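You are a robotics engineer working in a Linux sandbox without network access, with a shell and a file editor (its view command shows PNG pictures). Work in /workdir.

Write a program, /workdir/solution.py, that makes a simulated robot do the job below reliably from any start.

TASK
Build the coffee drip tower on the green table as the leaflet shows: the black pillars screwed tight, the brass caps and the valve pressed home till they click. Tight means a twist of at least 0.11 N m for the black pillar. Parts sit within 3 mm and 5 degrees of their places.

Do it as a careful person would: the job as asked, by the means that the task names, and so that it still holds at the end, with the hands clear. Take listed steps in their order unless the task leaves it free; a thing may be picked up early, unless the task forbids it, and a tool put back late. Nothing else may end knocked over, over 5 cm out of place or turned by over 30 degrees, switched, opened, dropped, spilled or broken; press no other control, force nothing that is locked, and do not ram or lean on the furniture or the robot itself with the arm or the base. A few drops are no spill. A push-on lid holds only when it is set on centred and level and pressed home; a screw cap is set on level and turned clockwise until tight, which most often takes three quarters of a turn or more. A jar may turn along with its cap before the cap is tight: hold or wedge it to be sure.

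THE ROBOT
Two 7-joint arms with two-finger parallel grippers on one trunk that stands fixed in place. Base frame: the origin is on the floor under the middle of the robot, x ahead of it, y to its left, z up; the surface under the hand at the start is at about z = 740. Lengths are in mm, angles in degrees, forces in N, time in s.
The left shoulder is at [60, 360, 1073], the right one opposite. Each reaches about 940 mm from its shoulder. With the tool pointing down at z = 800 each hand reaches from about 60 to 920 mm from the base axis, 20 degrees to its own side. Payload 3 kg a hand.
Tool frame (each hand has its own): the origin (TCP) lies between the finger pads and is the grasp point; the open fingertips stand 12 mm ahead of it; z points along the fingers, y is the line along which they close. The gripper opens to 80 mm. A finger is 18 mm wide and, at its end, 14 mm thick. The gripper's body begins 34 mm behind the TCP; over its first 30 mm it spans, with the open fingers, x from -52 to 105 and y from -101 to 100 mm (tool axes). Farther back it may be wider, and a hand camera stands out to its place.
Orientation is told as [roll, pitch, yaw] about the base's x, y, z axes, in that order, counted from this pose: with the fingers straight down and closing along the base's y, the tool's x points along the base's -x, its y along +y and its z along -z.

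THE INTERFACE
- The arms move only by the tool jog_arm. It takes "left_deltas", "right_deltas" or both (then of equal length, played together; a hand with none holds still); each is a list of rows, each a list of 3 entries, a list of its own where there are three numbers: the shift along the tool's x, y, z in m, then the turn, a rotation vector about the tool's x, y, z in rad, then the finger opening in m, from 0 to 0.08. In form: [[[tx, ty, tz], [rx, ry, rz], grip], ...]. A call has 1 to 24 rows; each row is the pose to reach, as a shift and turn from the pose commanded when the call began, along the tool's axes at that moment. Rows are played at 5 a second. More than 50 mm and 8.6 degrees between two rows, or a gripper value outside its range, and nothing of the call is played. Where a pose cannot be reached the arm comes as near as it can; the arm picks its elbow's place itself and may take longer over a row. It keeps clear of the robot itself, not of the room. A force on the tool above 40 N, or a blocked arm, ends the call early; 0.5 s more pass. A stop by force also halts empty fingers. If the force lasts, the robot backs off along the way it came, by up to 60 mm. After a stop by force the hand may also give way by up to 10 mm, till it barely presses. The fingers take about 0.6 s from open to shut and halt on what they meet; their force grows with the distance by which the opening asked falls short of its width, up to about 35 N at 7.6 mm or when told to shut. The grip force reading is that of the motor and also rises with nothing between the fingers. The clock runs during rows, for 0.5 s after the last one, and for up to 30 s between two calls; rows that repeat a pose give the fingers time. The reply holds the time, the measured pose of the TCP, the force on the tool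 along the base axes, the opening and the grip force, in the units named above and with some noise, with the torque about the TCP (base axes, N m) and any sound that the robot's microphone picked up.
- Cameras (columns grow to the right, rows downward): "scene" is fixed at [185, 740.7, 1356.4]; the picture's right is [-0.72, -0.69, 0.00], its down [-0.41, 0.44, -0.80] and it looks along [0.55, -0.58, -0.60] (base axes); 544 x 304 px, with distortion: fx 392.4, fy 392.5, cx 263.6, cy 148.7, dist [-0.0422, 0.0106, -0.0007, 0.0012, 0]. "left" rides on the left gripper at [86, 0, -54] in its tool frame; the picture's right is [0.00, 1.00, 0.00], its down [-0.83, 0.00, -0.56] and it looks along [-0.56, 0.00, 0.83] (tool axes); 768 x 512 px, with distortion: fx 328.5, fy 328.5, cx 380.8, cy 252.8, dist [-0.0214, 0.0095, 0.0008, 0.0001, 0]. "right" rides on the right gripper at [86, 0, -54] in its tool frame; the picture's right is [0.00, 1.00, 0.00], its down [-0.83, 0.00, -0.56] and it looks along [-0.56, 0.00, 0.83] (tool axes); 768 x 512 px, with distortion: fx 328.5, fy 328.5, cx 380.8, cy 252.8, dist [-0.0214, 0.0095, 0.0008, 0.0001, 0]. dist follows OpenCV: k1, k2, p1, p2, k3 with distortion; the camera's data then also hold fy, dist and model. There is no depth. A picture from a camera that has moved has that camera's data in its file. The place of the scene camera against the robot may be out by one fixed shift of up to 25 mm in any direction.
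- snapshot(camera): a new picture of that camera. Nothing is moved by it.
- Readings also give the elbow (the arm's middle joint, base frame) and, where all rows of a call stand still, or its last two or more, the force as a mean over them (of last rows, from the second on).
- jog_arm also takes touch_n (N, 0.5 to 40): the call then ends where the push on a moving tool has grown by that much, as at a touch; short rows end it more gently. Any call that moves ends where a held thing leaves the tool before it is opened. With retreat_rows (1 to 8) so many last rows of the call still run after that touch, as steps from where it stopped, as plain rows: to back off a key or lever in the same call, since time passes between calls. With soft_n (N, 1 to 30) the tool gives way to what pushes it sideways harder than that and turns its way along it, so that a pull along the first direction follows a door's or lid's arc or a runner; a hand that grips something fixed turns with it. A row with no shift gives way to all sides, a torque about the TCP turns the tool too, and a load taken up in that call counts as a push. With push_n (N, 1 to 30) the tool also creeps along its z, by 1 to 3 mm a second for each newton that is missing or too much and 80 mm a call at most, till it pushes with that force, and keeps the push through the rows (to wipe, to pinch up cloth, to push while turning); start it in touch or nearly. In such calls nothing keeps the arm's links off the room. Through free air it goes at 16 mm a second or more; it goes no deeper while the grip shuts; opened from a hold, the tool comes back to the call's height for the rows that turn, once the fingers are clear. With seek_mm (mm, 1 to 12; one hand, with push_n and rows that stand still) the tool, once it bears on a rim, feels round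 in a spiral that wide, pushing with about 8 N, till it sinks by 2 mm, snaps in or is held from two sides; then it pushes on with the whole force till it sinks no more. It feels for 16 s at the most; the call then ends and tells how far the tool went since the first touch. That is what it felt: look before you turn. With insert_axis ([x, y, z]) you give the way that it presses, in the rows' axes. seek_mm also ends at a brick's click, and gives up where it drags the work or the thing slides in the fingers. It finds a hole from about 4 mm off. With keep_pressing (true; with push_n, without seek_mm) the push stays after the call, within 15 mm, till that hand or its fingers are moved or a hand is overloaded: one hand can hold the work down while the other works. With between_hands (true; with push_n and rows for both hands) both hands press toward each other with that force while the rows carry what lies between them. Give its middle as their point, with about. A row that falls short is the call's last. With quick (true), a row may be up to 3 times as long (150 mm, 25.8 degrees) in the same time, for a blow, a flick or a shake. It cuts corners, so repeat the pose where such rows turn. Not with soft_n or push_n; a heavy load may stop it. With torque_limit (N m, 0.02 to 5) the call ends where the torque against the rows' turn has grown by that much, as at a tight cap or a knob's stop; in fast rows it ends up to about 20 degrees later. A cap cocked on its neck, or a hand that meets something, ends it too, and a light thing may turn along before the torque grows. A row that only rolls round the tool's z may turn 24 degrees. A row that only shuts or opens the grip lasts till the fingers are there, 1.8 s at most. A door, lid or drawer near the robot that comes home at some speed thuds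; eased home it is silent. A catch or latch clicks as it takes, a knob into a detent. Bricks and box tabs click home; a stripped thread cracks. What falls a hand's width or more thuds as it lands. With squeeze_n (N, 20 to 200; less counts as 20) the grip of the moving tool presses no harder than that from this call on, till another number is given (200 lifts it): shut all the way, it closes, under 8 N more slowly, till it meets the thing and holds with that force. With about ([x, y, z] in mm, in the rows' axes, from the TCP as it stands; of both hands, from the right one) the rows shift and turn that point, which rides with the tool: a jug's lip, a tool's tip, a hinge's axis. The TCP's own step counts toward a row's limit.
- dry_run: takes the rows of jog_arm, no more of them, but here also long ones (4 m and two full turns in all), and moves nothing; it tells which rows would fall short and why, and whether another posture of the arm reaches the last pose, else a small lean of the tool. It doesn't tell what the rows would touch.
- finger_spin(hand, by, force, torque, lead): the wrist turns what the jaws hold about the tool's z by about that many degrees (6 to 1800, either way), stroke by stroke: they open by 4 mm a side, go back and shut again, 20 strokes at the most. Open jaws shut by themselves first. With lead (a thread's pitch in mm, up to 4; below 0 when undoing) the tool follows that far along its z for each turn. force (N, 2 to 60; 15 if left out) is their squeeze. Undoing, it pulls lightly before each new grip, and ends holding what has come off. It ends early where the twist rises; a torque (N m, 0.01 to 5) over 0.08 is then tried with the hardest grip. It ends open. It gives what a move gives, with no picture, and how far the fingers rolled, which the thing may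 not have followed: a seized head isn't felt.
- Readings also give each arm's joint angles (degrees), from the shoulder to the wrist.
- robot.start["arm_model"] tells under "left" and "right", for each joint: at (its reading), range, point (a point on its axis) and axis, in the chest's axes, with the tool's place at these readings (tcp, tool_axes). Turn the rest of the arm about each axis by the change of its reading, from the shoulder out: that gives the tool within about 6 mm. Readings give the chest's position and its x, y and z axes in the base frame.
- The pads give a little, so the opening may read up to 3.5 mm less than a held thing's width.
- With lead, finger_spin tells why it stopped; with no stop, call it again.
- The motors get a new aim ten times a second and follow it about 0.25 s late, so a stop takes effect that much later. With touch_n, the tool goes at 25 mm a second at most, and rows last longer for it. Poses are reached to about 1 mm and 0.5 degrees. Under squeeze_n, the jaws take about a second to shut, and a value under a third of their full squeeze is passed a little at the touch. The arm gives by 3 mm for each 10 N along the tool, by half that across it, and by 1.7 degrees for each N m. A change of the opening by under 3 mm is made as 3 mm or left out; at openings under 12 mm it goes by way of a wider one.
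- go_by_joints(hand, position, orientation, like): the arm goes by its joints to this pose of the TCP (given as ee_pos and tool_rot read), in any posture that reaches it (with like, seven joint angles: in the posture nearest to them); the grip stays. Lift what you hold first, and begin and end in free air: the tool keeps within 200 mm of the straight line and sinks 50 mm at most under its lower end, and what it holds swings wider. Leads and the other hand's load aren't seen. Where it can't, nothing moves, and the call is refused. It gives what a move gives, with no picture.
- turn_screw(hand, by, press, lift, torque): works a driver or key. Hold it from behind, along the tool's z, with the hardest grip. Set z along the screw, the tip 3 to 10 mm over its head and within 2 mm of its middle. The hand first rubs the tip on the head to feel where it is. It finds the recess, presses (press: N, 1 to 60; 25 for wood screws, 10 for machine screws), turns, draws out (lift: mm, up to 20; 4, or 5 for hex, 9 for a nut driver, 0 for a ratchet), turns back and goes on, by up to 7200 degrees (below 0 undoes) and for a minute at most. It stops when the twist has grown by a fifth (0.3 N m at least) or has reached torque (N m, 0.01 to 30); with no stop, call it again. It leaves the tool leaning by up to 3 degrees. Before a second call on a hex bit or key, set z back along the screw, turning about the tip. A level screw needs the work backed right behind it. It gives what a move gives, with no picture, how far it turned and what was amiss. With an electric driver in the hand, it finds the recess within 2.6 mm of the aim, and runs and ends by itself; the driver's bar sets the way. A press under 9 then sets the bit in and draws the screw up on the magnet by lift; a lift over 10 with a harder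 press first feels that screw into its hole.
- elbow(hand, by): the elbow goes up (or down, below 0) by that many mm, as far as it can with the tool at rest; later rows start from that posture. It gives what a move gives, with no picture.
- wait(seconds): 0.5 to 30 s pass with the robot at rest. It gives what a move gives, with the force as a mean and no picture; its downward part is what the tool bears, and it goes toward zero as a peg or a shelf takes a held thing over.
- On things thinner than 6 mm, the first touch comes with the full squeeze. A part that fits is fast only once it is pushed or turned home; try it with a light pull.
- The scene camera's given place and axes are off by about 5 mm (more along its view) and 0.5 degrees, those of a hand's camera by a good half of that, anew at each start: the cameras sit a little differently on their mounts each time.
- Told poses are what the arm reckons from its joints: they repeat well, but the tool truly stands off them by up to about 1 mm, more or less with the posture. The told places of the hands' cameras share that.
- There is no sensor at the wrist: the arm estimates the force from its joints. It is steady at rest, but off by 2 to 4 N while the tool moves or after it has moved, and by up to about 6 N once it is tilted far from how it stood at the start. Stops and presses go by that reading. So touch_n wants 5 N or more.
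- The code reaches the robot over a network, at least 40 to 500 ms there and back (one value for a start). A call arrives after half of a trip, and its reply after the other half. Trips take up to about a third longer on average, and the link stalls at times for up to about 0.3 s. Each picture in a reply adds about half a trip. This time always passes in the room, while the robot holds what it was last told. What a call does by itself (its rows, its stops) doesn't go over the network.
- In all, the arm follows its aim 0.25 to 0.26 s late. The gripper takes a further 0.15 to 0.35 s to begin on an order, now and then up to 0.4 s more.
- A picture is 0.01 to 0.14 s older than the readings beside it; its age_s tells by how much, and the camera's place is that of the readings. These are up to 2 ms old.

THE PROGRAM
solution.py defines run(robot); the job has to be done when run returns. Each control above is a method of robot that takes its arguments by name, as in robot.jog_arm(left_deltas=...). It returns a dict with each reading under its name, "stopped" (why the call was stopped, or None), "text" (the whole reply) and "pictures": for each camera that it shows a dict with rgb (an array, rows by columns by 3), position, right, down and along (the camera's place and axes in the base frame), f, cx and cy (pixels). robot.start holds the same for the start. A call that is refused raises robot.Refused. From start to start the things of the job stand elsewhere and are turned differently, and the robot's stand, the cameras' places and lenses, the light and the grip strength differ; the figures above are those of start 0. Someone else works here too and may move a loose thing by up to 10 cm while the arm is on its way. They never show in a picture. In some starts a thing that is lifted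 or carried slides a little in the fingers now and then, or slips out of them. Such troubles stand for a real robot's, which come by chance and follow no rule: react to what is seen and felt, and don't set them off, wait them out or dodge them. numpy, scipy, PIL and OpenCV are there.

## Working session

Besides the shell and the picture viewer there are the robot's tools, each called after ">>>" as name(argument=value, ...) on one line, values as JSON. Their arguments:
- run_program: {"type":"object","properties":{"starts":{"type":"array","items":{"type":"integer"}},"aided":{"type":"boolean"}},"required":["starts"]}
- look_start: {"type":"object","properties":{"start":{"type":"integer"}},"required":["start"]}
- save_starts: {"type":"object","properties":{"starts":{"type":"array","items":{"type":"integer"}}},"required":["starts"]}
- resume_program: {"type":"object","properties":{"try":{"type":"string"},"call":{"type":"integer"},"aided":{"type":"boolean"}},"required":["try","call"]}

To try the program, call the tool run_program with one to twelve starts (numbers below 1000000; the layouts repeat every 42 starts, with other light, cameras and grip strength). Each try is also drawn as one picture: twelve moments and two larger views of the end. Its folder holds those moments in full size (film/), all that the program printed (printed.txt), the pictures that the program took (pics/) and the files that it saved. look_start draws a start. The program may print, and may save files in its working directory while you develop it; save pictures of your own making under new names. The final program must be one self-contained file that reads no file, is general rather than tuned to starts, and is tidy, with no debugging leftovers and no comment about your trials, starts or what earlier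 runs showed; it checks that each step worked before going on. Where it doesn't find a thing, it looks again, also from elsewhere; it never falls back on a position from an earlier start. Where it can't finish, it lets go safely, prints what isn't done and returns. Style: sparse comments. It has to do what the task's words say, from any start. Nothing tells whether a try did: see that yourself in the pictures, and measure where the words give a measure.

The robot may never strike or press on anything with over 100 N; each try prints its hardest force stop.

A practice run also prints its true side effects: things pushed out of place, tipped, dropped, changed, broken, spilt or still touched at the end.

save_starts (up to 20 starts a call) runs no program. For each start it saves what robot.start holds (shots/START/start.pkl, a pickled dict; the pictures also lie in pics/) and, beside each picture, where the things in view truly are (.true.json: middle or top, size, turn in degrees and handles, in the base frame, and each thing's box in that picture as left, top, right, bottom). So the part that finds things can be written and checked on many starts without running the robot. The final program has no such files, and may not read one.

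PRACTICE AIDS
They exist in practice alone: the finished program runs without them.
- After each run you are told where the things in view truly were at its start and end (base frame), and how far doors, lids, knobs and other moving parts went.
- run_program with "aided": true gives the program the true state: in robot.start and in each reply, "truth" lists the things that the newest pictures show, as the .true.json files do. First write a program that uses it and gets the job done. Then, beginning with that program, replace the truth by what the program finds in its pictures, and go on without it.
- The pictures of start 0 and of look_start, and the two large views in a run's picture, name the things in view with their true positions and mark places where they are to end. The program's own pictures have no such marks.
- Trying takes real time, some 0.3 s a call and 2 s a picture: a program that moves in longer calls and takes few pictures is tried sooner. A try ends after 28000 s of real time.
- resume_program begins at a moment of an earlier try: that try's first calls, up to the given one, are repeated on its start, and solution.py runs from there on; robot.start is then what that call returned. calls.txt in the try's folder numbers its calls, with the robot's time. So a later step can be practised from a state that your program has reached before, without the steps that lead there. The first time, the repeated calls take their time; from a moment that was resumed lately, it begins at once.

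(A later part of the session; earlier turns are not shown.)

>>> resume_program(try="024_start34", call=149, aided=true)

```text
start 34: the program ran to its end; ended at 1605 s after 476 calls; force stops 0; side effects: ct tank on the floor; ct valve on the floor; picture: runs/028_start34/film.png
truly, at the start (base frame, mm): beech pillar middle [731.0, -201.0, 811.0], turned -101.0 degrees; beech pillar middle [720.0, -255.0, 811.0], turned -101.0 degrees; beech pillar middle [709.0, -309.0, 811.0], turned -101.0 degrees; walnut ring middle [412.0, 210.0, 745.0], turned 30.0 degrees; walnut ring middle [709.0, 193.0, 745.0], turned 4.0 degrees; amber carafe middle [436.0, 379.0, 774.0], turned -165.0 degrees; grounds glass middle [577.0, 243.0, 774.0], turned 164.0 degrees; blue drip tank middle [704.0, 341.0, 779.0], turned -49.0 degrees; stem filter middle [750.0, -51.0, 766.0], turned 177.0 degrees; drip spreader middle [869.0, -94.0, 748.0], turned 60.0 degrees; tank cover middle [711.0, 39.0, 748.0], turned -126.0 degrees; black pillar middle [662.0, -187.0, 814.0], turned -101.0 degrees; brass cap middle [794.0, -197.0, 748.0], turned -12.0 degrees; black pillar middle [651.0, -241.0, 814.0], turned -101.0 degrees; brass cap middle [547.0, 117.0, 748.0], turned -134.0 degrees; black pillar middle [640.0, -295.0, 814.0], turned -101.0 degrees
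truly, at the end (base frame, mm): walnut ring middle [576.0, 26.0, 868.0], turned 15.0 degrees; amber carafe middle [579.0, 11.0, 797.0], turned -105.0 degrees; tank cover middle [399.0, -290.0, 748.0], turned -171.0 degrees; black pillar middle [564.0, 68.0, 825.0], turned -149.0 degrees; black pillar middle [538.0, -29.0, 825.0], turned -59.0 degrees; black pillar middle [635.0, -3.0, 825.0], turned -135.0 degrees; brass strip middle [575.0, 528.0, 753.0], turned 0.0 degrees; brass strip middle [575.0, 492.0, 753.0], turned 0.0 degrees; brass strip middle [575.0, 564.0, 753.0], turned 0.0 degrees; strip holder middle [575.0, 510.0, 747.0], turned -90.0 degrees; brass strip middle [575.0, 456.0, 753.0], turned 0.0 degrees; blue mosaic tile middle [730.0, 525.0, 746.0], turned 3.0 degrees; trivet frame middle [605.0, 710.0, 751.0], turned -90.0 degrees; red mosaic tile middle [730.0, 440.0, 746.0], turned -176.0 degrees; yellow mosaic tile middle [740.0, 610.0, 746.0], turned 178.0 degrees; trivet leaflet middle [911.0, 710.0, 873.0], turned -90.0 degrees
Setback: the grounds glass slipped out.
Setback: the stem filter slipped out.
Setback: the drip spreader slipped out.
Setback: the beech pillar slipped out.
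Setback: the walnut ring slipped out.
Setback: the brass cap slipped out.
Setback: the drip tank slipped out.
Setback: the drip valve slipped out.
Setback: the drip valve is not seen in its place.
Setback: the drip valve is not where it was.
Setback: the drip valve is not where it was.
Setback: the fingers missed the drip valve.
Setback: no way to take and place the drip valve.
Setback: no way to take and place the drip valve.
Setback: no way to take and place the drip valve.
Setback: no way to take and place the drip valve.
TROUBLE gave up on the drip valve 17
```

```bash
cd /workdir && grep -v "refresh\|likeness\|  tower\|== check" runs/028_start34/log.txt | cut -c1-175 | head -150
```

```text
PLAN grounds glass left cost 1.7 pick [576.6 243.2 774.1] -15/-0 put -15/-0 6.4s
  took: moved [-0.1 -0.5  0. ] gap 55.4 hold [-0.6  0.   0.1] [0. 0. 0.]
DROPPED grounds glass [407.9  73.4 810. ]
!! TROUBLE the grounds glass slipped out
SEEK [407.4  70.  919.5]
  stock 3 True [('grounds glass', [435.0, 169.0, 768.0], 90, 0.49, 'T[435.0, 169.0, 768.0] tilt 90')]
PLAN grounds glass left cost 11.2 pick [434.8 169.3 768. ] -107/28 stage [400. 313. 740.] -15/-62 2.9s
  took: moved [-0.2 -0.8  0. ] gap 55.2 hold [-0.7 -0.   0.3] [0. 0. 0.]
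  hold [ 0.8  0.1 -0.1] [-0.  -0.6 -0. ] score 0.55 gap 55.2 [400.1 312.7 825.2] tilt 0.9  d003
    [jog_arm left 719s] touch z 796.0 F [-0.8 -1.8  0.5] gap 55.2
PLAN grounds glass right cost 1.5 pick [400.  313.  774.1] 60/-0 put 45/-0 1.3s
  took: moved [-0.4  0.9  0. ] gap 54.6 hold [ 0.7  0.  -0.8] [0. 0. 0.]
  hold [ 0.1 -0.1 -0.3] [ 0.2 -0.1 -0. ] score 0.47 gap 54.6 [576.5  13.9 944. ] tilt 0.7  d005
    [jog_arm right 751s] touch z 918.8 F [-0.1  0.2 -1.5] gap 54.6
  inserted: short 1.0
  seat 0.62 [0.3 0.6] base [578.3  14. ] -15.2  d007
PLAN stem filter right cost 5.6 pick [750.7 -50.3 766. ] 30/-0 put 30/-0 0.3s
  took: moved [-0.7  0.2  0. ] gap 11.2 hold [ 0.1  0.  -0.6] [0. 0. 0.]
DROPPED stem filter [408.3  -6.  810. ]
!! TROUBLE the stem filter slipped out
SEEK [408.2 -10.1 911.2]
  stock 3 True [('stem filter', [404.0, -35.0, 766.0], 0, 0.73, ''), ('brass cap', [337.0, -67.0, 748.0], 101, 0.81, '')]
PLAN stem filter left cost 5.4 pick [404.2 -35.2 766. ] -15/-0 put -30/-0 0.4s
  took: moved [ 0.9 -1.1  0. ] gap 11.4 hold [ 0.4  0.  -0.5] [0. 0. 0.]
  hold [-0.1  0.1 -0.1] [-0.3  0.1  0. ] score 0.63 gap 11.4 [578.4  13.1 987.6] tilt 0.7 T[578.0, 13.0, 988.0] tilt 1 d010
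    [jog_arm left 819s] touch z 916.3 F [-0.6 -0.4 -0.2] gap 11.4
  inserted: short -0.0
  seat 0.66 [-0.9  0.3] base [578.8  13.4] -15.1 T[578.0, 13.0, 886.0] tilt 0 d012
PLAN drip spreader right cost 10.8 pick [868.4 -93.3 748.2] -0/20 put 75/20 1.0s
  took: moved [0.2 0.3 0. ] gap 55.0 hold [0.2 0.  0.1] [0. 0. 0.]
DROPPED drip spreader [418.8  73.4 810. ]
!! TROUBLE the drip spreader slipped out
SEEK [417.5  71.5 877.6]
  stock 3 True [('drip spreader', [417.0, 71.0, 748.0], 0, 0.78, 'T[418.0, 70.0, 748.0] tilt 0')]
PLAN drip spreader right cost 5.2 pick [417.4  71.4 748.2] 90/-10 put 45/-10 1.4s
  took: moved [0.3 0.4 0. ] gap 55.0 hold [-0.4  0.   0.8] [0. 0. 0.]
  hold [ 0.6 -0.1 -0.6] [-0.  -0.1 -0. ] score 0.65 gap 55.0 [576.5  13.9 967.6] tilt 0.6 T[576.0, 13.0, 967.0] tilt 0 d015
    [jog_arm right 887s] touch z 938.9 F [ 1.  -1.4 -1. ] gap 55.0
  inserted: short 0.9
  seat 0.67 [-0.7  1. ] base [577.7  13.7] -15.2 T[577.0, 13.0, 925.0] tilt 0 d017
PLAN beech pillar right cost 2.0 pick [ 731.  -200.5  811.1] 45/-0 put 30/-0 2.6s
  took: moved [-0.8  0.3  0. ] gap 19.8 hold [-0.4  0.  -0.2] [0. 0. 0.]
DROPPED beech pillar [457.7  33.7 810. ]
!! TROUBLE the beech pillar slipped out
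SEEK [458.8  30.3 951.7]
  stock 3 True [('beech pillar', [459.0, 36.0, 799.0], 0, 0.78, 'T[460.0, 35.0, 799.0] tilt 0')]
PLAN beech pillar right cost 2.0 pick [ 719.6 -254.3  811.1] 45/-0 put 30/-0 3.5s
  took: moved [-0.3 -0.1  0. ] gap 19.8 hold [-0.2  0.  -0.2] [0. 0. 0.]
  hold [-0.5 -0.  -0.5] [ 0.5  0.3 -0. ] score 0.76 gap 19.8 [632.6  -1.6 981.9] tilt 0.6 T[633.0, -2.0, 982.0] tilt 1 d020
    [jog_arm right 950s] touch z 968.8 F [ 0.4 -1.7 -0.3] gap 19.8
  inserted: short 0.5
  seat 0.74 [0.5 0.3] base [577.7  13.9] -15.1 T[634.0, -2.0, 933.0] tilt 0 d022
PLAN beech pillar right cost 1.7 pick [ 708.6 -308.2  811.1] -15/-0 put -0/-0 2.3s
  took: moved [ 0.4 -0.5  0. ] gap 19.8 hold [-0.2  0.  -0.8] [0. 0. 0.]
  hold [-0.1 -0.1 -1.2] [0.1 0.2 0. ] score 0.79 gap 19.8 [562.8  71.1 982.9] tilt 0.2 T[564.0, 70.0, 982.0] tilt 0 d024
    [jog_arm right 980s] touch z 968.3 F [ 1.1 -1.3 -0.3] gap 19.8
  inserted: short 1.4
  seat 0.78 [ 1.  -0.1] base [577.3  14. ] -15.0 T[564.0, 69.0, 933.0] tilt 0 d026
PLAN beech pillar right cost 2.5 pick [459.2  35.8 799.1] 0/6 put 30/6 0.8s
  took: moved [ 0.8 -0.4  0. ] gap 19.8 hold [ 0.2  0.  -0.2] [0. 0. 0.]
  hold [-0.2 -0.1 -0.7] [ 0.3  0.4 -0. ] score 0.75 gap 19.8 [535.4 -26.8 982.4] tilt 0.5 T[536.0, -27.0, 982.0] tilt 1 d028
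    [jog_arm right 1006s] touch z 969.7 F [ 0.5 -0.1 -1.3] gap 19.8
  inserted: short 0.8
  seat 0.78 [0.3 0.1] base [578.1  13.9] -15.0 T[537.0, -28.0, 933.0] tilt 0 d030
PLAN walnut ring left cost 2.9 pick [709.8 178.9 745. ] 64/-10 put -45/-10 0.3s
  took: moved [-0.1 -0.5  0. ] gap 18.0 hold [-0.   0.  -0.7] [0. 0. 0.]
DROPPED walnut ring [388.1  73.9 810. ]
!! TROUBLE the walnut ring slipped out
SEEK [360.   87.8 869. ]
  stock 3 True [('walnut ring', [388.0, 74.0, 745.0], 0, 0.82, 'T[388.0, 88.0, 745.0] tilt 0')]
PLAN walnut ring right cost 2.4 pick [388.2  73.6 745. ] 61/-10 put 75/-10 0.4s
  took: moved [-0.7  0.4  0. ] gap 18.0 hold [-0.  0.  0.] [0. 0. 0.]
  hold [-0.1 -0.1 -0.3] [-0.4 -0.   0.8] score 0.76 gap 18.0 [ 578.2   11.2 1030.7] tilt 0.7  d033
    [jog_arm right 1079s] touch z 987.8 F [-0.1  0.8  0.3] gap 18.0
  inserted: short 0.2
  seat 0.76 [-0.1  0.2] base [577.1  14.1] -15.1 T[574.0, 28.0, 978.0] tilt 0 d035
PLAN brass cap right cost 10.7 pick [337.  -66.9 748. ] 64/-40 put 135/61 0.3s
  took: moved [ 0.7 -0.1  0. ] gap 14.3 hold [ 0.2  0.  -0.5] [0. 0. 0.]
DROPPED brass cap [427.1  14.1 810. ]
!! TROUBLE the brass cap slipped out
SEEK [434.6  28.7 861.3]
  stock 3 True [('brass cap', [447.0, 45.0, 748.0], 101, 0.82, '')]
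PLAN brass cap left cost 12.3 pick [447.2  45.1 748. ] -138/-34 put -120/67 2.0s
  took: moved [ 1.  -1.1  0. ] gap 14.7 hold [ 0.2  0.  -0.1] [0. 0. 0.]
  hold [-0.1  0.1 -0.1] [-0.  -0.7  0.1] score 0.85 gap 14.7 [ 634.3   -1.9 1017.9] tilt 0.6 T[634.0, -2.0, 1018.0] tilt 1 d038
    [jog_arm left 1156s] touch z 999.9 F [-0.6  0.4  2.3] gap 14.7
  inserted: short 1.7
    [jog_arm left 1159s] heard: snap | touch z 996.1 F [-0.2  0.   2.8] gap 14.5
  seat 0.67 [ 1.4 -0.2] base [578.4  12.8] -15.1 T[636.0, -3.0, 994.0] tilt 0 d040
PLAN brass cap right cost 13.2 pick [ 793.2 -196.3  748. ] -10/0 stage [390.  192.8 749.9] 0/0 4.0s
  took: moved [-0.1 -1.7  0. ] gap 15.0 hold [-0.2  0.  -0. ] [0. 0. 0.]
    [jog_arm right 1201s] touch z 753.3 F [ 1.5 -0.4 -0.9] gap 15.0
PLAN brass cap left cost 10.9 pick [400.  192.8 748. ] 0/-34 put -150/67 0.3s
  took: moved [1.2 0.3 0. ] gap 14.5 hold [0.8 0.  0.1] [0. 0. 0.]
  hold [-0. -0.  0.] [-0.  -0.7  0. ] score 0.83 gap 14.5 [ 563.1   67.4 1018.6] tilt 0.8 T[563.0, 67.0, 1019.0] tilt 1 d043
    [jog_arm left 1234s] touch z 1000.5 F [-0.8  0.   1. ] gap 14.5
  inserted: short 1.5
    [jog_arm left 1237s] heard: snap | touch z 996.2 F [ 1.  -0.1  1. ] gap 14.3
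  seat 0.78 [2.6 0.3] base [578.4  12.8] -15.1 T[564.0, 69.0, 994.0] tilt 0 d045
PLAN brass cap right cost 22.7 pick [ 555.3 -206.   748. ] -16/-10 stage [400.  182.8 749.9] 105/-10 2.1s
  took: moved [ 0.3 -0.6  0. ] gap 15.0 hold [ 0.8 -0.   0.1] [0. 0. 0.]
    [jog_arm right 1273s] touch z 753.9 F [ 0.4 -0.2 -0.4] gap 15.0
PLAN brass cap right cost 11.4 pick [400.  192.8 748. ] 90/-28 put 120/73 0.1s
  took: moved [0.6 1.2 0. ] gap 14.3 hold [ 0.3  0.  -1. ] [0. 0. 0.]
  hold [0.  0.  0.7] [-0.  -1.7  0.2] score 0.83 gap 14.3 [ 535.4  -27.8 1015.8] tilt 1.8  d048
    [jog_arm right 1300s] touch z 1000.7 F [1.4 0.1 1.9] gap 14.3
  inserted: short 2.6
    [jog_arm right 1304s] heard: snap | touch z 995.2 F [2.1 0.8 5.3] gap 14.5
  seat 0.62 [ 2.4 -2.4] base [578.4  12.8] -15.1  d050
PLAN drip tank left cost 1.5 pick [704.3 342.4 779. ] 0/-0 put -15/-0 1.3s
  took: moved [-0.  -0.5  0. ] gap 54.6 hold [-0.3  0.  -0.5] [0. 0. 0.]
DROPPED drip tank [408.4 112.8 810. ]
!! TROUBLE the drip tank slipped out
SEEK [409.1 109.  927.7]
  stock 3 True [('drip tank', [415.0, 195.0, 768.0], 90, 0.52, 'T[414.0, 194.0, 768.0] tilt 90')]
PLAN drip tank left cost 11.7 pick [414.5 194.6 768. ] -94/28 stage [400. 192. 740.] 15/-62 4.2s
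  took: moved [-0.9 -0.7  0. ] gap 54.1 hold [-0.4 -0.   0. ] [0. 0. 0.]
  hold [0.4 0.2 0.7] [-0.  -0.9  0. ] score 0.74 gap 54.1 [400.7 192.6 829.8] tilt 0.7  d053
    [jog_arm left 1370s] touch z 806.3 F [-0.1 -0.8  0.4] gap 54.1
PLAN drip tank right cost 1.5 pick [400. 192. 779.] 60/-0 put 45/-0 1.4s
  took: moved [-0.7  0.6  0. ] gap 55.7 hold [0.4 0.  0.7] [0. 0. 0.]
  hold [-0.2 -0.  -0.8] [ 0.5  0.2 -0. ] score 0.65 gap 55.7 [ 578.8   14.3 1059. ] tilt 0.7 T[579.0, 13.0, 1059.0] tilt 1 d055
    [jog_arm right 1404s] touch z 1039.4 F [ 0.6  0.3 -1.3] gap 55.7
  inserted: short 0.5
  seat 0.69 [-0.1 -0.1] base [578.1  12.6] -14.9 T[579.0, 12.0, 1004.0] tilt 0 d057
PLAN drip valve right cost 2.8 pick [ 595.6 -336.6  812.2] 0/-0 put 30/-0 1.4s
  took: moved [0.6 0.2 0. ] gap 11.0 hold [-0.3  0.   1. ] [0. 0. 0.]
DROPPED drip valve [408.1 -47.4 810. ]
!! TROUBLE the drip valve slipped out
SEEK [407.2 -53.2 963.8]
  stock 3 True [('drip valve', [404.0, -129.0, 747.0], 91, 0.67, 'T[405.0, -129.0, 748.0] tilt 92')]
PLAN drip valve left cost 12.1 pick [ 404.3 -129.4  747.4] -92/-28 put -135/63 0.7s
  took: moved [0.8 2.5 0. ] gap 11.0 hold [-0.  -0.  -0.6] [0. 0. 0.]
  hold [ 0.1  0.  -0.1] [-0.5  0.5  0. ] score 0.67 gap 11.0 [ 580.    13.8 1103.7] tilt 0.6 T[580.0, 14.0, 1106.0] tilt 0 d060
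    [jog_arm left 1476s] touch z 1060.4 F [ 0.8 -0.1  2.2] gap 11.0
  inserted: short 0.3
    [jog_arm left 1480s] heard: snap | touch z 1048.8 F [0.9 1.  1.1] gap 10.8
  seat 0.00 0 base [579.1  12.9] -14.9 T[582.0, 15.0, 1068.0] tilt 0 d062
!! TROUBLE the drip valve is not seen in its place
SEEK [579.1  12.9 956. ]
  in seat False []
  stock 3 False []
    [jog_arm left 1517s] heard: thud, thud z 1100.9 F [-1.  -1.5 -0.1] gap 79.6
  in seat False []
  stock 8 True [('drip valve', [535.0, 457.0, 758.0], 92, 0.55, 'T[-2.0, 1083.0, 32.0] tilt 90')]
PLAN drip valve left cost 15.2 pick [535.  456.6 757.6] 0/-42 put -75/50 2.2s
!! TROUBLE the drip valve is not where it was
SEEK [544.1 455.2 757.6]
  stock 3 True [('drip valve', [565.0, 456.0, 757.0], 91, 0.59, '')]
PLAN drip valve left cost 20.3 pick [565.4 456.  756.9] -0/-28 put -135/63 2.6s
```

```bash
cd /workdir && ls runs/028_start34/d05[89]* runs/028_start34/d06[0-2]*; python3 - <<'EOF'
import glob
L=[l.split() for l in open('/workdir/runs/028_start34/calls.txt')]
print([l for l in L if 1468<float(l[1])<1520])
EOF
```

```text
runs/028_start34/d058_drip_valve.jpg
runs/028_start34/d059_drip_valve.jpg
runs/028_start34/d060_hold.jpg
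runs/028_start34/d060_hold.pkl
runs/028_start34/d061_drip_valve.jpg
runs/028_start34/d062_seat.jpg
[['564', '1468.2', 's', 'jog_arm'], ['565', '1471.8', 's', 'jog_arm'], ['566', '1475.6', 's', 'jog_arm'], ['567', '1479.8', 's', 'jog_arm'], ['568', '1481.2', 's', 'jog_arm'], ['569', '1482.5', 's', 'jog_arm'], ['570', '1483.4', 's', 'jog_arm'], ['571', '1483.5', 's', 'snapshot'], ['572', '1489.1', 's', 'jog_arm'], ['573', '1490.8', 's', 'jog_arm'], ['574', '1490.9', 's', 'snapshot'], ['575', '1494.0', 's', 'jog_arm'], ['576', '1494.1', 's', 'snapshot'], ['577', '1497.6', 's', 'jog_arm'], ['578', '1497.7', 's', 'snapshot'], ['579', '1506.4', 's', 'jog_arm'], ['580', '1506.5', 's', 'snapshot'], ['581', '1508.6', 's', 'jog_arm'], ['582', '1508.7', 's', 'snapshot'], ['583', '1511.0', 's', 'jog_arm'], ['584', '1511.1', 's', 'snapshot'], ['585', '1513.7', 's', 'jog_arm'], ['586', '1513.7', 's', 'snapshot'], ['587', '1517.0', 's', 'jog_arm'], ['588', '1519.3', 's', 'jog_arm'], ['589', '1519.4', 's', 'snapshot']]
```

```bash
cd /workdir; ls; wc -l src/*; cat mk.sh
```

```text
__pycache__
ba.py
cp.py
dev.py
exp
lib0.py
mk.sh
mont.py
pics
runs
shots
solution.py
src
start0
tmp
truth.py
vis0.py
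   98 src/10_head.py
  286 src/20_vision.py
  140 src/25_parts.py
  339 src/27_finding.py
  109 src/28_reach.py
   76 src/30_arm.py
  114 src/40_plan.py
  246 src/45_bench.py
  388 src/50_job.py
 1796 total
#!/bin/bash
# mk.sh [experiment.py]: build solution.py
cd /workdir; cat src/*.py "$@" > solution.py; python3 -m py_compile solution.py
```

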